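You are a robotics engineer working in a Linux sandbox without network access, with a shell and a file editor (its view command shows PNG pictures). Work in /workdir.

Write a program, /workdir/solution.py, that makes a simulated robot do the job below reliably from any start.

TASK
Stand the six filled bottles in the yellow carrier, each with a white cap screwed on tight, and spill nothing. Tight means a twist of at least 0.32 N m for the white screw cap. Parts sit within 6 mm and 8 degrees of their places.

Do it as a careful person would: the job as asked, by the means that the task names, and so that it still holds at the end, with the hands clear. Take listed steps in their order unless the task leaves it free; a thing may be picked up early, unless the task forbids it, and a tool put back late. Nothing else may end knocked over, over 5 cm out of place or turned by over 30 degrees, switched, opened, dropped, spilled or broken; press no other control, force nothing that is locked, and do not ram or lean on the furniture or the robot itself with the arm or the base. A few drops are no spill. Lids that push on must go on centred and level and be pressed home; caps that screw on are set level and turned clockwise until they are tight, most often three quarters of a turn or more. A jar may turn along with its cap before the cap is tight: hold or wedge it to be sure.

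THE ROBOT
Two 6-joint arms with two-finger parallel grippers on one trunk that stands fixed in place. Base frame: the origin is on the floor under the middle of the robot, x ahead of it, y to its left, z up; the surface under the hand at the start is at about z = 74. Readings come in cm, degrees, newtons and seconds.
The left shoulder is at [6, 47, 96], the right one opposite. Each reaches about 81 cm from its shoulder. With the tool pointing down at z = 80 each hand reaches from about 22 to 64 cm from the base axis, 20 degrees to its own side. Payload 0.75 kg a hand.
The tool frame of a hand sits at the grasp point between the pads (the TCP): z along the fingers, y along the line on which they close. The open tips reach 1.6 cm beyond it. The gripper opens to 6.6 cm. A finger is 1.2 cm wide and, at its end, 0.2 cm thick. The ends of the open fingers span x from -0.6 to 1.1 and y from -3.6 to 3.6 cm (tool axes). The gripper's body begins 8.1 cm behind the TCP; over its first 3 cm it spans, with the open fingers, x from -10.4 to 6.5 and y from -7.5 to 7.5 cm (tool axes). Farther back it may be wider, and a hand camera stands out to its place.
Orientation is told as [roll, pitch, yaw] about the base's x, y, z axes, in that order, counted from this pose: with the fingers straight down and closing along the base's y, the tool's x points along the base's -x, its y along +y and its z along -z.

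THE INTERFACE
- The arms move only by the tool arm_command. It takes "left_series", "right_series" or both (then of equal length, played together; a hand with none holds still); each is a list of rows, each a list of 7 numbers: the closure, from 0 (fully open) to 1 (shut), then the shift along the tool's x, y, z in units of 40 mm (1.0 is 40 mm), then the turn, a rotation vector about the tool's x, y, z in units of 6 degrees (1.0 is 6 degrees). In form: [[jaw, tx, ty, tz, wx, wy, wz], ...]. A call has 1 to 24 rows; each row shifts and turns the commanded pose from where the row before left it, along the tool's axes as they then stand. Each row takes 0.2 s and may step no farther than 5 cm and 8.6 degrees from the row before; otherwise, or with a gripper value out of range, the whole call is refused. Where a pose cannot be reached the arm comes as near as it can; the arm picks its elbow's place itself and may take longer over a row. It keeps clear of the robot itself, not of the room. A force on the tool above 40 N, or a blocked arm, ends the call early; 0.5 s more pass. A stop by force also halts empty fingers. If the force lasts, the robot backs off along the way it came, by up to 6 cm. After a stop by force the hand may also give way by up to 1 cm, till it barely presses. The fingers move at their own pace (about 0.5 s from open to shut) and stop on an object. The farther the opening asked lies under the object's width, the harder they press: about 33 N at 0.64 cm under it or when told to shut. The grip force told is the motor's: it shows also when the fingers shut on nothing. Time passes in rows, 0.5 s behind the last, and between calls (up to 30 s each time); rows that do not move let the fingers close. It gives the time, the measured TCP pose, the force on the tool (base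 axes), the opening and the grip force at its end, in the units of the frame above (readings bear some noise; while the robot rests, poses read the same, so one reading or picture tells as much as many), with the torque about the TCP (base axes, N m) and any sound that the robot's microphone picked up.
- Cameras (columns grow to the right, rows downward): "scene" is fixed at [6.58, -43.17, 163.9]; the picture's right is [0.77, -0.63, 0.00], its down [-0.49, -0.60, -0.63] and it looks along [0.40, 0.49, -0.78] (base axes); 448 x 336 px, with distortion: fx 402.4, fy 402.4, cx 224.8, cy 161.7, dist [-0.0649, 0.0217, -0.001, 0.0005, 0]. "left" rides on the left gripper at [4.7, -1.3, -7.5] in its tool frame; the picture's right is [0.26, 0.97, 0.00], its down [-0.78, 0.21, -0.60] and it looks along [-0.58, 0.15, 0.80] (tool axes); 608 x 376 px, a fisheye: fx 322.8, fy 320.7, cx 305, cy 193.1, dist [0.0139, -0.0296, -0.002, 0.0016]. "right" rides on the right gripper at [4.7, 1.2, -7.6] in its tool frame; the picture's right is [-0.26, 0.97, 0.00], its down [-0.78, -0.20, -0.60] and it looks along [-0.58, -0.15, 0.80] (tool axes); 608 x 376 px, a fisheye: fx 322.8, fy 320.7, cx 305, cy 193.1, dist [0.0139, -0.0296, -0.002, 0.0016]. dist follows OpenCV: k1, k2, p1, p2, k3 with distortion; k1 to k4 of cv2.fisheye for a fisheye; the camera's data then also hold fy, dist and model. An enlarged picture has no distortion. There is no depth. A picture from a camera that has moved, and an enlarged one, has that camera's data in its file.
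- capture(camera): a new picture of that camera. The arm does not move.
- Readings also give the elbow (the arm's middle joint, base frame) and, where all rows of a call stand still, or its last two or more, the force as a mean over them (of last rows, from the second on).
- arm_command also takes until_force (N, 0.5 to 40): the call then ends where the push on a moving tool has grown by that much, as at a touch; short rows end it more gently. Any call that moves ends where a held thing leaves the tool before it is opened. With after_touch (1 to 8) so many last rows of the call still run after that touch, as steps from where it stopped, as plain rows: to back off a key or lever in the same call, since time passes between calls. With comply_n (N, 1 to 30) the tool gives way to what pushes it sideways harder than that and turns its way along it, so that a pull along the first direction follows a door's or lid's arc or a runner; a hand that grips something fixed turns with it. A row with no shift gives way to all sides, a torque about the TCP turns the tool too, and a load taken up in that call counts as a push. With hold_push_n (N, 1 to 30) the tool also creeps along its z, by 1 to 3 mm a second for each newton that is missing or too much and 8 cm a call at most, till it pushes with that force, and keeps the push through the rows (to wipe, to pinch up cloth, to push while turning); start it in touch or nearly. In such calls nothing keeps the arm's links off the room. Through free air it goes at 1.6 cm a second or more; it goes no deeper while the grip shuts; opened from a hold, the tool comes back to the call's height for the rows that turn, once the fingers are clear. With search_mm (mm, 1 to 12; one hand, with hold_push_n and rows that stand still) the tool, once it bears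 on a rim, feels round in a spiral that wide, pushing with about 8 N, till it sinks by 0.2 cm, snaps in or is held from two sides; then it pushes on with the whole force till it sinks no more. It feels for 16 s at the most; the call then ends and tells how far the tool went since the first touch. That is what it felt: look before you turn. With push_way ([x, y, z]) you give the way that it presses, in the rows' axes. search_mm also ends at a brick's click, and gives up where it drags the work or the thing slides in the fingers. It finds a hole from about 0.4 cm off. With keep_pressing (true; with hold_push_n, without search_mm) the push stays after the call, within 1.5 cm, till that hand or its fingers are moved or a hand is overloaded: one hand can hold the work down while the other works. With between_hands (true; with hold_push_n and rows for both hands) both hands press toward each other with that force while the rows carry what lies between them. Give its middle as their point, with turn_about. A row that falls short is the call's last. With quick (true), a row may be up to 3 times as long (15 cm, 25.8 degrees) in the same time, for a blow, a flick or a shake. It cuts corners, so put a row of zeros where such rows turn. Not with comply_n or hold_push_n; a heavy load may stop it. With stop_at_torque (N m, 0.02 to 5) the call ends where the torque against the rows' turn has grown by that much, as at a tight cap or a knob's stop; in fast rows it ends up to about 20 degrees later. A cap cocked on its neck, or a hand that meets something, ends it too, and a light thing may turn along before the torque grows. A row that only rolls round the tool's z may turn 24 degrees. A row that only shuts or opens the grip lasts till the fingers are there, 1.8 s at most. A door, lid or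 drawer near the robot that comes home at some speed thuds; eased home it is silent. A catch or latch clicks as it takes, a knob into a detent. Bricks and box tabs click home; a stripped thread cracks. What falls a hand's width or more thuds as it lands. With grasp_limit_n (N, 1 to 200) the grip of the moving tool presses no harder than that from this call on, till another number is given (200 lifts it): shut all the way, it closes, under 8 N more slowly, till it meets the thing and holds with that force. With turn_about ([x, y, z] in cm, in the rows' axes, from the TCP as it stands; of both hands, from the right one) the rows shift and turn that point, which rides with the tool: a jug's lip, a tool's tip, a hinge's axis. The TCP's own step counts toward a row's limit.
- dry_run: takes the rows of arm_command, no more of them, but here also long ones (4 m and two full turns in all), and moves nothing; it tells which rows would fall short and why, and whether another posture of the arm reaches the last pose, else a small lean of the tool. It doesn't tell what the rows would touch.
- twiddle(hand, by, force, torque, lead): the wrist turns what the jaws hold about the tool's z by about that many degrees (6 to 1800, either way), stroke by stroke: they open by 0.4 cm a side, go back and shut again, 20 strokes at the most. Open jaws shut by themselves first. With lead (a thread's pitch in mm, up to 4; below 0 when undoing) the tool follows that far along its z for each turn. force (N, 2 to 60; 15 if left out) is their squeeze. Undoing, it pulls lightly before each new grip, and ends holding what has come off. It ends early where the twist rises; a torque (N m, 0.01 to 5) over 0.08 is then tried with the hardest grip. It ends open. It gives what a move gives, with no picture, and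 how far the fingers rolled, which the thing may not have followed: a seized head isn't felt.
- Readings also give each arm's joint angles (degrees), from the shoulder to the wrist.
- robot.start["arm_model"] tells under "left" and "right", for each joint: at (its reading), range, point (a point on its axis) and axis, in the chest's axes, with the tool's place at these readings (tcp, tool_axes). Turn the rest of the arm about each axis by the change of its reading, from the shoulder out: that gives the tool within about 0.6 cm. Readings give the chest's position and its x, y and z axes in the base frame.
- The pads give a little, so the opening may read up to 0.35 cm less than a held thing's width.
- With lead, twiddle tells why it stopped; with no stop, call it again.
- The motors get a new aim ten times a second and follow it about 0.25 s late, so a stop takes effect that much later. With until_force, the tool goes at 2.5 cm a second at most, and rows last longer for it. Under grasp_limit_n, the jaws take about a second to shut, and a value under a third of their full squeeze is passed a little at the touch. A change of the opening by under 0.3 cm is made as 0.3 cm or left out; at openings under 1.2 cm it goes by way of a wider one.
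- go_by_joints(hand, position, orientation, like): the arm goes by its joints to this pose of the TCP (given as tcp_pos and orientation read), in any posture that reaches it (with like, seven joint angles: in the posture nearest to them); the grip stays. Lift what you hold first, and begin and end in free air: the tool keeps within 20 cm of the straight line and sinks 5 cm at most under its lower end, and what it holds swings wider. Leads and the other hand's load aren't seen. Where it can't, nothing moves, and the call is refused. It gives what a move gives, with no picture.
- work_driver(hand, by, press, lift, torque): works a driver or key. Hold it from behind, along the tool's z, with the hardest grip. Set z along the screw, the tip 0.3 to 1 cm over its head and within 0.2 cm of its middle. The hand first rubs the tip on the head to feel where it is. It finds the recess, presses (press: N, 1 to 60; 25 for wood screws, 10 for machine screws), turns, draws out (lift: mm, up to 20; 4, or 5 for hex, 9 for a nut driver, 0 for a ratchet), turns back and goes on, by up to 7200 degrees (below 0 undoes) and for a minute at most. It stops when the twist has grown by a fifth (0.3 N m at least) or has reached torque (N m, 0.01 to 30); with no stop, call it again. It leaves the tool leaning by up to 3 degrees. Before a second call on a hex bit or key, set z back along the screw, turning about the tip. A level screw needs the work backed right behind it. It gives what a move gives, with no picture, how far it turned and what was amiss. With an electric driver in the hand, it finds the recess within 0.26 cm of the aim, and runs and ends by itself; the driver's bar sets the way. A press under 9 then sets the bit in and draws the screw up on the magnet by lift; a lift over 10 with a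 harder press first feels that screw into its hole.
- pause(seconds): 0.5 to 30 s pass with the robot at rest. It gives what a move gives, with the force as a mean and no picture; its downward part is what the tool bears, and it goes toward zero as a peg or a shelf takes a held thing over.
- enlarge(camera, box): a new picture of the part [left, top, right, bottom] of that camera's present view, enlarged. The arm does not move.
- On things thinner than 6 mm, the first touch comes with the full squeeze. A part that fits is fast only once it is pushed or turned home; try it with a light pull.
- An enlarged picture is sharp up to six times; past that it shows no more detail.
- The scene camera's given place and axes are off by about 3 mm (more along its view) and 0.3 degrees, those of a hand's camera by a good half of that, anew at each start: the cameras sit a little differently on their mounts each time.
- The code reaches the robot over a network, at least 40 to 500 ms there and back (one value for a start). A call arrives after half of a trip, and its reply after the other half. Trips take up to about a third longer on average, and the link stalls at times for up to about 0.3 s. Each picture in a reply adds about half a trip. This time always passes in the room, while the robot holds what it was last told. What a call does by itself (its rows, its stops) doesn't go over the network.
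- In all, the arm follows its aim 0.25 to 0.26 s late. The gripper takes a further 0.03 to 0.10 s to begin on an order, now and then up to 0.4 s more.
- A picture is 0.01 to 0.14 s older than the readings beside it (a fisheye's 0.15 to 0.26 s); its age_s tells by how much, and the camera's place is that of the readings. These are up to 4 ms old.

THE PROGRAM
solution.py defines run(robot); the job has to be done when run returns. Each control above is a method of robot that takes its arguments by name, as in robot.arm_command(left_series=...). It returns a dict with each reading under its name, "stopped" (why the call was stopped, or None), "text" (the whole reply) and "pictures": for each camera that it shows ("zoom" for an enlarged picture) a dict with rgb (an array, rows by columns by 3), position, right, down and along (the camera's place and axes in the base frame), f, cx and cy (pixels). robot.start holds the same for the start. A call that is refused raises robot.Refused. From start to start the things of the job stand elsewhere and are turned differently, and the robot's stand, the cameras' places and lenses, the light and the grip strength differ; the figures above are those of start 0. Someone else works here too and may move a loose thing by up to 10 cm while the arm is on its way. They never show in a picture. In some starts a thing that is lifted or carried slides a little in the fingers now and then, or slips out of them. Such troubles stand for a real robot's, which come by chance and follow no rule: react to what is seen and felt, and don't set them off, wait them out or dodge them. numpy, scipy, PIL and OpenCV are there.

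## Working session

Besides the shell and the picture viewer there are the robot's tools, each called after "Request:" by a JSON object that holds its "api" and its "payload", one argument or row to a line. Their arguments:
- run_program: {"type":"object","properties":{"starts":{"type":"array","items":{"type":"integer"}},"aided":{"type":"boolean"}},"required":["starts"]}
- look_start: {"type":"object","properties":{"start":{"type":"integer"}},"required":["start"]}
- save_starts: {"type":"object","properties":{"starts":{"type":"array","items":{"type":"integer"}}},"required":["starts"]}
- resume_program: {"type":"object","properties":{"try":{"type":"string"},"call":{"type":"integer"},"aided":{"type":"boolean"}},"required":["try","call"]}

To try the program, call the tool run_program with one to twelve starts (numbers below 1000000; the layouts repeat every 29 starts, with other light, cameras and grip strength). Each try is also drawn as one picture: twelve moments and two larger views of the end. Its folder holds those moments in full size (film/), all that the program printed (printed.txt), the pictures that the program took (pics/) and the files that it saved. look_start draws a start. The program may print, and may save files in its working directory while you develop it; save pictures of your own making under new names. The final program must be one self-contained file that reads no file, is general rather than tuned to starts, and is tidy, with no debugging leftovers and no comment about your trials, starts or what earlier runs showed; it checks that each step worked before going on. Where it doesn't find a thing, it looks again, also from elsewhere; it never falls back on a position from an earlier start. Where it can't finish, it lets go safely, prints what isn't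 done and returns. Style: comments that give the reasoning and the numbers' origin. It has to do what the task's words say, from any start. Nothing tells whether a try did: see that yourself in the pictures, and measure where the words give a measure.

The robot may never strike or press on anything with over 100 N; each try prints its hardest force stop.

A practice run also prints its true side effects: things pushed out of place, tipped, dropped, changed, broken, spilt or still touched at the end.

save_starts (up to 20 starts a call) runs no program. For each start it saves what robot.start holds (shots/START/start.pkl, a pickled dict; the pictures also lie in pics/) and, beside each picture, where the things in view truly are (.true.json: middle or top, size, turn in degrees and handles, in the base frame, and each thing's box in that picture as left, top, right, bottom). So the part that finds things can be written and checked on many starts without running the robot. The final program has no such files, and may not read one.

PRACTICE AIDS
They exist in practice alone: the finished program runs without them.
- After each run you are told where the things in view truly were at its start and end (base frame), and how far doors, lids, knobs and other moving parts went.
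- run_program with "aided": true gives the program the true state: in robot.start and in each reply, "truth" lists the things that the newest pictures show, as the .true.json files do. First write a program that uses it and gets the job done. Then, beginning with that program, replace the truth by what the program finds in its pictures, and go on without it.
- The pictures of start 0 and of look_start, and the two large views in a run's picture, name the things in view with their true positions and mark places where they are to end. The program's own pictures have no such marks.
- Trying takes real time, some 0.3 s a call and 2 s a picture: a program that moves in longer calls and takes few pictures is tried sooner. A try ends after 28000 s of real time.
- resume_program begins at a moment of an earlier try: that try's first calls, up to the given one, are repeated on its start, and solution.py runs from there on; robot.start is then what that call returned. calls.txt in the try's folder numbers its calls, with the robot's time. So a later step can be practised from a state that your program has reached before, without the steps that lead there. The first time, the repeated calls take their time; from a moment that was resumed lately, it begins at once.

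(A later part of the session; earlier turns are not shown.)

View /workdir/runs/020_start50/film.png

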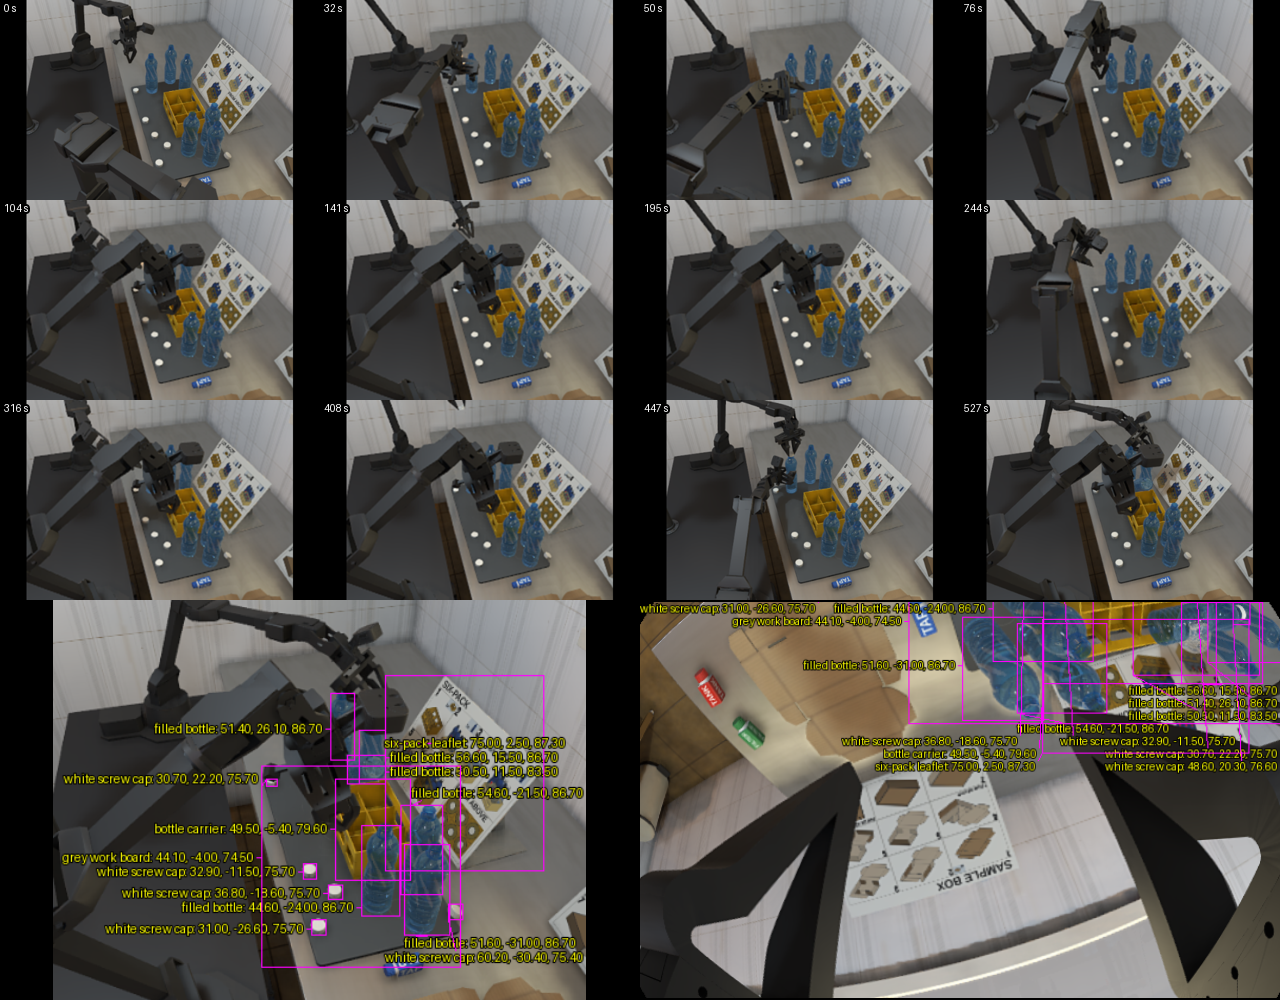

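```bash
cd /workdir; ls; wc -l dev/src/*.py dev/z_dev.py; cat dev/z_dev.py; ls runs | tail -20
```

```text
dev
pics
runs
shots
solution.py
start0
   98 dev/src/a_head.py
  257 dev/src/b_arm.py
  336 dev/src/c_vision.py
  125 dev/src/d_find.py
  381 dev/src/e_plan.py
  556 dev/src/f_job.py
  119 dev/z_dev.py
 1872 total


# ======================= development tail (not part of the program)
import pickle, time, sys, traceback, zlib
np.set_printoptions(precision=2, suppress=True, linewidth=220)
DEV = dict(job=None, n=0, pics=[], t0=time.time(), rounds=99, truth=True, count=0, keep=None, last=None)
_LOG = open('log.txt', 'w')
def log(*a):
    j = DEV['job']
    print(f"{j.link.readings.get('clock', 0):6.1f} #{DEV['n']:<4d}" if j else '', *a, file=_LOG, flush=True)
def where(depth=2):
    names = [f.name for f in traceback.extract_stack()[:-depth] if f.name not in ('_run_code', '_run_module_as_main', '_run_module_code', 'run_path', 'w', '<module>', '<listcomp>', 'run', 'work', 'step', '_call')]
    return '.'.join(names[-3:])
_call0 = Link.call
def _call(self, control, **k):
    t = time.time(); r = _call0(self, control, **k); DEV['n'] += 1
    DEV['slow'] = DEV.get('slow', 0) + (time.time() - t > 70)
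    if DEV['slow'] > 4: log('TOO SLOW'); raise Enough
    if 'truth' in r and control == 'capture': DEV['last'] = r['truth'] if isinstance(r['truth'], list) else r['truth']['things']
    if control == 'arm_command':
        a = [a for a in DEV['job'].arms if a.name + '_series' in k][0]; p, R = a.pose()
        extra = [l for l in r['text'].split('\n') if not l.startswith(('stops so', 'left_', 'right_', 'chest', 'clock', 'left j', 'right j'))]
        o = {x: v for x, v in k.items() if 'series' not in x}
        log(' ', where(), a.name[0], len(k[a.name + '_series']), o or '', 'p', p, 'z', R[:, 2].round(3), 'q', a.joints.round(1), 'F', a.reading('force'), 'Tz', a.reading('torque')[2], DEV['job'].other(a).reading('torque')[2], 'gap', a.gap, a.reading('grasp_force'), extra or '', f'{time.time()-t:.0f}s')
    return r
Link.call = _call
def gauge(p):
    c, t = DEV['gauge']
    return np.r_[c[:2] + turn(2, c[5])[:2, :2] @ (np.array(p[:2]) - t[:2]), p[2]]
def truths(name, near, n=1):
    T = [t for t in DEV['last'] or [] if t['name'] == name]
    if not T or 'gauge' not in DEV: return 'none'
    t = min(T, key=lambda t: length(gauge(t['centre']) - near))
    return f"{name[-6:]} {gauge(t['centre'])} top {t['foot_top_z'][1]} tilt {t['tilt']} yaw {t['yaw']}"
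def peek(tag, near):
    j = DEV['job']
    if 'truth' not in j.link.robot.start or not DEV['truth']: return
    j.link.call('capture', camera='scene')
    log('TRUTH', tag, truths('filled bottle', near - 11.7 * Z), '|', truths('white screw cap', near))
_look0 = Job.look
def _look(self, arm, whole=False):
    v = _look0(self, arm, whole); tag = where(); v.index = len(DEV['pics'])
    pic = {k: x for k, x in v.picture.items() if k != 'rgb'}
    DEV['pics'].append(dict(tag=tag, whole=whole, holding=arm.holding, n=DEV['n'], arm=arm.name, pic=pic, readings={k: x for k, x in self.link.readings.items() if k not in ('pictures', 'truth', 'text')}, truth=DEV['last'], world=self.world and pickle.loads(pickle.dumps(vars(self.world))), fits=[]))
    log('LOOK', v.index, tag, arm.name)
    return v
Job.look = _look
_fit0 = fit
def fit(views, shapes, expected, spread, *a, **k):
    pose, sup = _fit0(views, shapes, expected, spread, *a, **k)
    if len(views) == 1 and not DEV.get('quiet'):
        if 'carrier_is_gone' in where(): return log('GONE?', sup) or (pose, sup)
        name = [n for n, x in globals().items() if x is shapes[0]][0]
        DEV['pics'][views[0].index]['fits'].append((name, np.array(expected), pose, sup))
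        log('FIT', where(), name, pose, 'moved', (pose - expected), 'sup', sup, '' if name == 'CARRIER' else truths('white screw cap', pose[:3]) if name.endswith('CAP') else truths('filled bottle', pose[:3] - 11.7 * Z))
    return pose, sup
_best0 = best_fit
def best_fit(views, shapes, guesses, *a, **k):
    DEV['quiet'] = True; pose, sup = _best0(views, shapes, guesses, *a, **k); DEV['quiet'] = False
    name = [n for n, x in globals().items() if x is shapes[0]][0]
    if len(views) == 1: DEV['pics'][views[0].index]['fits'].append((name, np.array(guesses[0]), pose, sup))
    log('FIT', where(), name, pose, 'moved', (pose - guesses[0]), 'sup', sup.mean().round(2), truths('filled bottle', pose[:3] - 11.7 * Z) if 'BOTTLE' in name else '')
    return pose, sup
_check0 = Job.check
def _check(self, view):
    b, s = blueness([view], np.reshape(self.world.loose, (-1, 3))); log('CHECK', b[s > .2], s[s > .2])
    return _check0(self, view)
Job.check = _check
def dump():
    j = DEV['job']
    pickle.dump(dict(pics=DEV['pics'], cal={a.name: a.calibration for a in j.arms}, eye={a.name: (a.eye, a.eye_axes, a.shoulder) for a in j.arms}, gauge=DEV.get('gauge')), open('log.pkl', 'wb'))
_stock0 = Job.take_stock
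def _stock(self, views):
    ok = _stock0(self, views); carrier = self.world.carrier
    if 'gauge' not in DEV:
        T = [t for p in DEV['pics'] for t in p['truth'] or [] if t['name'] == 'bottle carrier']
        if T: DEV['gauge'] = carrier.copy(), np.array(T[0]['centre'])
        for a in self.arms: log('CAL', a.name, a.calibration.round(3).tolist())
    log('STOCK', ok, carrier, 'bottles', np.round(self.world.loose, 1).tolist(), 'capped', len(self.capped), 'filled', sorted(map(int, self.world.filled)), 'caps', np.round(self.world.caps, 1).tolist()); dump()
    return ok
Job.take_stock = _stock
class Enough(Exception): pass
def wrap(name, after=None):
    f = getattr(Job, name)
    def w(self, *a, **kw):
        log('>>', name, *[np.round(getattr(x, k), 1) for x in a for k in ('thing', 'bottle', 'goal') if hasattr(x, k)])
        try: r = f(self, *a, **kw)
        except Trouble as t:
            log('TROUBLE', name, t); raise
        if after: after(self, a, r)
        return r
    setattr(Job, name, w)
wrap('take_cap'); wrap('put_cap'); wrap('stow'); wrap('survey'); wrap('cap_bottle')
wrap('carry', lambda j, a, r: peek('carried', a[0].goal))
wrap('hold', lambda j, a, r: peek('held', r))
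wrap('set_cap', lambda j, a, r: peek(f'set {r}', a[1]))
wrap('screw', lambda j, a, r: peek(f'screwed {r}', a[0].pose()[0]))
wrap('tighten', lambda j, a, r: log('TWIST', round(r, 2)))
wrap('aim'); wrap('lower', lambda j, a, r: log('LOWER', r, round(a[0].pose()[0][2] - a[1][2], 2)))
def _after_step(j, a, r):
    DEV['count'] += 1
    if DEV['count'] >= DEV['rounds']: raise Enough
wrap('step', _after_step)
_init0 = Job.__init__
def _init(self, robot):
    _init0(self, robot); DEV['job'] = self
Job.__init__ = _init
_run0 = run
def run(robot):
    try: _run0(robot)
    except Enough: pass
    except Exception: log(traceback.format_exc()); print(traceback.format_exc()[-600:])
    finally:
        dump(); print('filled', len(DEV['job'].world.filled), 'real', round(time.time() - DEV['t0']))
_step1 = Job.step
def _step2(self):
    _step1(self)
    if DEV.get('survey') and DEV['survey'](self): self.survey()
Job.step = _step2
019_start16
019_start20
019_start21
019_start23
019_start25
019_start4
019_start7
019_start9
020_start13
020_start19
020_start26
020_start27
020_start28
020_start31
020_start32
020_start34
020_start37
020_start44
020_start50
020_start54
```

```bash
cd /workdir; cat dev/src/a_head.py dev/src/b_arm.py
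```

```text
"""Cap six filled bottles and stand them in the yellow carrier.

A cap can only be screwed on with the tool upright, and an upright tool does not reach as far as
the carrier. So each bottle is carried by its neck to a free spot in front of the carrier. There
one hand holds its waist while the other screws a cap on, and then it is lifted into a cell.

The joint readings are off by several degrees, so both arms are first calibrated on pictures of
the carrier. Every step is planned from what the cameras show and is checked afterwards; after a
step that went wrong the table is surveyed anew and the job goes on from what is found.

Units: cm, degrees, newtons, in the base frame unless a comment says otherwise.
"""
from collections import namedtuple
from itertools import permutations, product

import cv2
import numpy as np
from scipy.interpolate import PchipInterpolator
from scipy.ndimage import map_coordinates
from scipy.sparse.csgraph import dijkstra
from scipy.spatial.transform import Rotation

X, Y, Z = np.eye(3)

# The things, as measured. Heights on a bottle count from its foot.
TABLE = 74.0
BOARD_SIZE = np.array([31.0, 62.0, 1.0])
BOARD_TOP = TABLE + BOARD_SIZE[2]
CARRIER_SIZE = np.array([14.9, 22.2, 9.2])
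CELL_PITCH = 7.3
CELL_FLOOR = 0.5
BOTTLE_HEIGHT = 23.4
BOTTLE_RADIUS = 3.25
WAIST_HEIGHT = 13.8
CAP_RADIUS = 1.53
CAP_HEIGHT = 1.35
CAP_RISE = 0.35         # of a tight cap's top over the mouth
# The middle of a loose cap's top: on the table, on the board, or tipped over the board's edge.
CAP_LEVELS = TABLE + CAP_HEIGHT, BOARD_TOP + CAP_HEIGHT, TABLE + 2.0


class Trouble(Exception):
    """A step did not work out, or cannot be done as things stand."""


# ---------------------------------------------------------------------------------- geometry

def turn(axis, degrees):
    """Rotation matrices about the x, y or z axis (0, 1, 2)."""
    angle = np.radians(degrees)
    i, j = (axis + 1) % 3, (axis + 2) % 3
    matrix = np.zeros(np.shape(angle) + (3, 3))
    matrix[..., axis, axis] = 1
    matrix[..., i, i] = matrix[..., j, j] = np.cos(angle)
    matrix[..., j, i] = np.sin(angle)
    matrix[..., i, j] = -np.sin(angle)
    return matrix


def rotation(vector):
    return Rotation.from_rotvec(vector, degrees=True).as_matrix()


def rotation_vector(matrix):
    return Rotation.from_matrix(matrix).as_rotvec(degrees=True)


def inverse(matrix):
    return np.swapaxes(matrix, -1, -2)


def length(vectors):
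    return np.linalg.norm(vectors, axis=-1)


def unit(vectors):
    return vectors / np.maximum(length(vectors), 1e-9)[..., None]


def bearing(vector):
    return np.degrees(np.arctan2(vector[..., 1], vector[..., 0]))


def between(start, end, steps):
    """Evenly spaced values from one step after start up to end."""
    start, end = np.asarray(start, float), np.asarray(end, float)
    return start + np.multiply.outer(np.arange(1, steps + 1) / steps, end - start)


def grid(*ranges):
    return np.stack(np.meshgrid(*ranges, indexing='ij'), -1).reshape(-1, len(ranges))


def tool_axes(azimuth, dip=90.0):
    """The tool pointing along azimuth and dip below the level, its fingers closing level."""
    return turn(2, azimuth) @ turn(1, 90.0 + np.asarray(dip))


# -------------------------------------------------------------------------------------- arms

# Links and joint ranges as in robot.start["arm_model"], without its third joint, which is fixed.
SHOULDER = np.array([6.0, 47.0, 0.0])
UPPER_ARM = np.array([5.955, 0.0, 30.0])
FOREARM = 30.0
HAND = 19.97
JOINT_LOW = np.array([-175.0, -104, 2, -175, -105, -175])
JOINT_HIGH = np.array([175.0, 70, 178, 175, 126, 175])
FULL_GAP = 6.6
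# Raised and off to the arm's own side, where it is out of the other arm's way.
PARKED = np.array([15.0, -25, 85, 0, 100, 15])

# A joint rests short of its command by its friction, on the side it came from, and sags under
# the arm's weight (degrees, from commands against readings).
FRICTION = np.array([0.14, 0.66, 0.28, 0.12, 0.13, 0.12])
SAG = np.array([0.0, 0.9, 0.3, 0.0, 0.0, 0.0])
# A full bottle adds about 1.2 degrees to the sag. Leaning farther out than LIFTING_LIMIT, the
# shoulder still bears that load but is too weak to lift it, however far its command runs ahead.
MOST_LEAD = 2.0
LIFTING_LIMIT = 26.0

# What the calibration may correct: six joint zeros, the shoulder's place, the camera's place and
# its turn. The spreads follow the errors that the robot's description admits to.
CALIBRATION_SPREAD = np.array([2.0, 1.5, 1.5, 4, 3, 3] + [0.7] * 3 + [0.18] * 3 + [0.2] * 3)


def camera_pose(picture):
    left, _, right = np.linalg.svd(np.array([picture[k] for k in ('right', 'down', 'along')], float).T)
    return np.array(picture['position'], float), left @ right


def usable(joints):
    """Inside the joint ranges, and neither stretched out nor with the wrist near straight."""
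    low = np.maximum(JOINT_LOW + 4, [-180, -180, 24, -180, 16, -180])
    return ((joints > low) & (joints < JOINT_HIGH - 4)).all(-1)


class Link:
    """The robot's controls, and the newest of its readings."""

    def __init__(self, robot):
        self.robot, self.readings = robot, dict(robot.start)

    def call(self, control, **arguments):
        try:
            reply = getattr(self.robot, control)(**arguments)
        except self.robot.Refused as refusal:
            raise Trouble(f'{control} was refused: {refusal}') from None
        self.readings.update(reply)
        return reply


class Arm:
    """Kinematics and motion of one arm. Joints are always given as the motors read them."""

    def __init__(self, link, name):
        self.link, self.name = link, name
        self.sign = 1 if name == 'right' else -1
        self.shoulder = np.array(link.readings['chest position']) + SHOULDER * [1, -self.sign, 1]
        self.calibration = np.zeros(15)
        self.jaw = 0.0
        self.came_from = np.zeros(6)
        self.command = None     # the joints last commanded, if they are known
        position, axes = self.told_pose()
        eye, eye_axes = camera_pose(link.readings['pictures'][name])
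        self.eye, self.eye_axes = axes.T @ (eye - position), axes.T @ eye_axes

    def chain(self, joints, true=True):
        """TCP, tool axes, elbow and wrist: where they truly are, or where the robot believes."""
        q = joints + true * self.calibration[:6]
        axes = turn(2, self.sign * q[..., 0]) @ turn(1, q[..., 1])
        elbow = self.shoulder + true * self.calibration[6:9] + axes @ UPPER_ARM
        axes = axes @ turn(1, q[..., 2])
        wrist = elbow + FOREARM * axes[..., 2]
        axes = axes @ turn(2, self.sign * q[..., 3]) @ turn(1, q[..., 4]) @ turn(2, self.sign * q[..., 5])
        return wrist + HAND * axes[..., 2], axes, elbow, wrist

    def solve(self, position, axes, true=True):
        """The joints for a tool pose, elbow up and wrist bent forward; NaN if out of reach."""
        wrist = position - HAND * axes[..., 2] - self.shoulder - true * self.calibration[6:9]
        upper, crank = length(UPPER_ARM), np.arctan2(UPPER_ARM[0], UPPER_ARM[2])
        with np.errstate(invalid='ignore'):
            bend = np.arccos((length(wrist) ** 2 - upper ** 2 - FOREARM ** 2) / (2 * upper * FOREARM))
        q2 = np.degrees(np.arctan2(length(wrist[..., :2]), wrist[..., 2]) - crank
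                        - np.arctan2(FOREARM * np.sin(bend), upper + FOREARM * np.cos(bend)))
        q3 = np.degrees(bend + crank)
        rest = inverse(turn(2, bearing(wrist)) @ turn(1, q2 + q3)) @ axes
        q5 = np.degrees(np.arccos(np.clip(rest[..., 2, 2], -1, 1)))
        q4, q6 = bearing(rest[..., 2]), bearing(rest[..., 2, :] * [-1, 1, 1])
        joints = np.stack([self.sign * bearing(wrist), q2, q3, self.sign * q4, q5, self.sign * q6], -1)
        return joints - true * self.calibration[:6]

    def camera(self, joints):
        position, axes = self.chain(joints)[:2]
        return (position + axes @ (self.eye + self.calibration[9:12]),
                axes @ rotation(self.calibration[12:]) @ self.eye_axes)

    def aimed_at(self, eye, target, roll=0.0):
        """The joints that put the camera at eye with target in the gap between the open fingers."""
        along = unit(np.asarray(target, float) - eye)
        right = unit(np.cross(Z, along))
        # That gap lies 11 degrees above the middle of the picture; a held cap fills it up to 17.
        axes = np.stack([right, np.cross(along, right), along], -1) @ turn(2, roll)
        axes = axes @ turn(0, -25.0 if self.holding else -11.0) @ self.eye_axes.T
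        return self.solve(eye - axes @ self.eye, axes)

    def reading(self, what):
        return np.array(self.link.readings[f'{self.name}_{what}'], float)

    def told_pose(self):
        axes = Rotation.from_euler('xyz', self.reading('orientation'), degrees=True).as_matrix()
        return self.reading('tcp_pos'), axes @ np.diag([-1.0, 1, -1])

    @property
    def joints(self):
        """The pose is told more finely than the joints are, so they are worked out from it."""
        coarse = np.delete(self.reading('joint angles'), 2)
        fine = self.solve(*self.told_pose(), true=False)
        return fine if np.abs(fine - coarse).max() < 0.5 else coarse

    @property
    def gap(self):
        return float(self.reading('finger_gap'))

    @property
    def holding(self):
        return self.jaw == 1 and self.gap > 2

    def pose(self):
        return self.chain(self.joints)[:2]

    def send(self, rows, **options):
        """Play rows (without the jaw) and tell why they were stopped, if they were."""
        self.command = None
        for first in range(0, len(rows), 24):
            series = [[self.jaw] + [float(v) for v in row] for row in rows[first:first + 24]]
            stopped = self.link.call('arm_command', **{self.name + '_series': series}, **options)['stopped']
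            if stopped:
                return stopped
        return None

    def follow(self, path):
        """Go through these joints, one row each, starting from where the arm has really got to.

        Whatever lead the command has over the arm now is carried along, which makes up for loads;
        but no more than MOST_LEAD, so that a hand that meets something does not press ever harder.
        A joint that turns back must first cross its friction band, which is added here.
        """
        goal = self.joints
        unloaded = goal + self.came_from * FRICTION - SAG
        commands = [unloaded if self.command is None else self.command]
        lead = np.clip(commands[0] - unloaded, -MOST_LEAD, MOST_LEAD)
        for joints in path:
            moves = np.abs(joints - goal) > 0.04
            self.came_from = np.where(moves, np.sign(joints - goal), self.came_from)
            goal = np.where(moves, joints, goal)
            commands.append(goal + self.came_from * FRICTION - SAG + lead)
        position, axes = self.chain(np.array(commands), true=False)[:2]
        shifts = np.einsum('nji,nj->ni', axes[:-1], np.diff(position, axis=0))
        turns = rotation_vector(inverse(axes[:-1]) @ axes[1:])
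        rows = []
        for shift, spin in zip(shifts, turns):
            parts = int(max(length(shift) / 4.8, length(spin) / 8.4)) + 1   # a row's limits
            rows += [np.r_[shift / 4, spin / 6] / parts] * parts
        stopped = self.send(rows)
        if stopped:
            raise Trouble(f'the {self.name} arm was stopped: {stopped}')
        self.command = commands[-1]

    def glide(self, *stations, step=4.0):
        """Go from station to station by the joints, at most step cm or twice as many degrees a row."""
        path, start = [], self.joints
        for joints in stations:
            position, axes = self.chain(np.vstack([start, between(start, joints, 12)]))[:2]
            turns = length(rotation_vector(inverse(axes[:-1]) @ axes[1:]))
            far = max(12 * length(np.diff(position, axis=0)).max(), 6 * turns.max(), np.abs(joints - start).max() / 3)
            if far > 0.1:
                path += [*between(start, joints, int(far / step) + 1), joints]   # a rest keeps the corner
            start = joints
        if path:
            self.follow(path)
        if not self.holding:    # in free air there is no lead to speak of
            self.command = None

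    def straight(self, position, axes, step):
        """The joints along a straight line from here to a tool pose, step cm apart."""
        here, here_axes = self.pose()
        spin = rotation_vector(here_axes.T @ axes)
        steps = int(max(length(position - here), length(spin) / 3) / step) + 1
        path = self.solve(between(here, position, steps), here_axes @ rotation(between(0 * spin, spin, steps)))
        if not ((path > JOINT_LOW) & (path < JOINT_HIGH)).all():
            raise Trouble(f'the {self.name} arm does not reach {np.round(position, 1)}')
        return path

    def line(self, position, axes, step=1.5):
        self.follow(self.straight(position, axes, step))

    def settle(self, position, axes, across=0.15, upward=0.2, point=(0, 0, 0)):
        """Correct the pose until point (tool frame) is that near to where it belongs."""
        for _ in range(6):
            here, here_axes = self.pose()
            error = here - position + (here_axes - axes) @ point
            tilt = length(rotation_vector(here_axes @ axes.T))
            if length(error[:2]) < across and abs(error[2]) < upward and tilt < 0.9:
                return
            self.line(position, axes)

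    def rest(self, rows=1, **options):
        self.send(np.zeros((rows, 6)), **options)

    def open(self, gap=FULL_GAP):
        self.jaw = 1 - gap / FULL_GAP
        self.rest()

    def shut(self, force):
        self.jaw = 1.0
        self.rest(2, grasp_limit_n=force)


def box_points(low, high, spacing=1.8):
    """Points on the faces of a box."""
    points = grid(*[np.linspace(a, b, int((b - a) / spacing) + 2) for a, b in zip(low, high)])
    return points[(np.isclose(points, low) | np.isclose(points, high)).any(1)]


# The hand in the tool frame, from the robot's description and from pictures of it.
# A finger's sections: z, its extent in x, and how thick it is.
FINGER_SECTIONS = np.array([(1.6, -0.4, 0.85, 0.25), (0.8, -0.6, 1.0, 0.5), (0, -0.8, 1.1, 0.8),
                            (-1, -1.3, 1.4, 1.3), (-2, -1.8, 1.8, 1.8), (-3.2, -2.3, 2.3, 2.2),
                            (-4.5, -2.8, 2.8, 2.5), (-6, -2.8, 2.8, 2.5), (-7.5, -2.8, 2.8, 2.5)])
HAND_BODY = np.vstack([box_points((-3.2, -7.5, -10.3), (3.2, 7.5, -8.1), 2.3),      # rail
                       box_points((-11.2, -2.3, -14.3), (-3.3, 2.3, -10.0), 2.4),   # motor
                       box_points((4.5, -2.6, -9.5), (6.7, 2.6, -7.3), 2.3)])       # camera
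LINK_RADIUS = 4.5


def finger_points(gap, side):
    return np.array([[(x, side * (gap / 2 + y), z) for x in (low, (low + high) / 2, high) for y in (0, thick)]
                     for z, low, high, thick in FINGER_SECTIONS])


def body(arm, joints, gap):
    """Hand and forearm as balls: their middles and radii. The fingers' points come first."""
    position, axes, elbow, wrist = arm.chain(joints)
    hand = np.vstack([finger_points(gap, -1).reshape(-1, 3), finger_points(gap, 1).reshape(-1, 3), HAND_BODY])
    links = np.concatenate([between(position - 11 * axes[..., 2], wrist, 3), between(wrist, elbow, 7)])
    return (np.concatenate([position[..., None, :] + hand @ inverse(axes), np.moveaxis(links, 0, -2)], -2),
            np.r_[np.zeros(len(hand)), np.full(len(links), LINK_RADIUS)])


def room_between(arm, joints, other):
    """How far an arm stays, at all of these joints, from the other arm as that stands now."""
    (points, radii), (others, other_radii) = body(arm, joints, arm.gap), body(other, other.joints, other.gap)
    return (length(points[..., None, :] - others) - radii[:, None] - other_radii).min()
```

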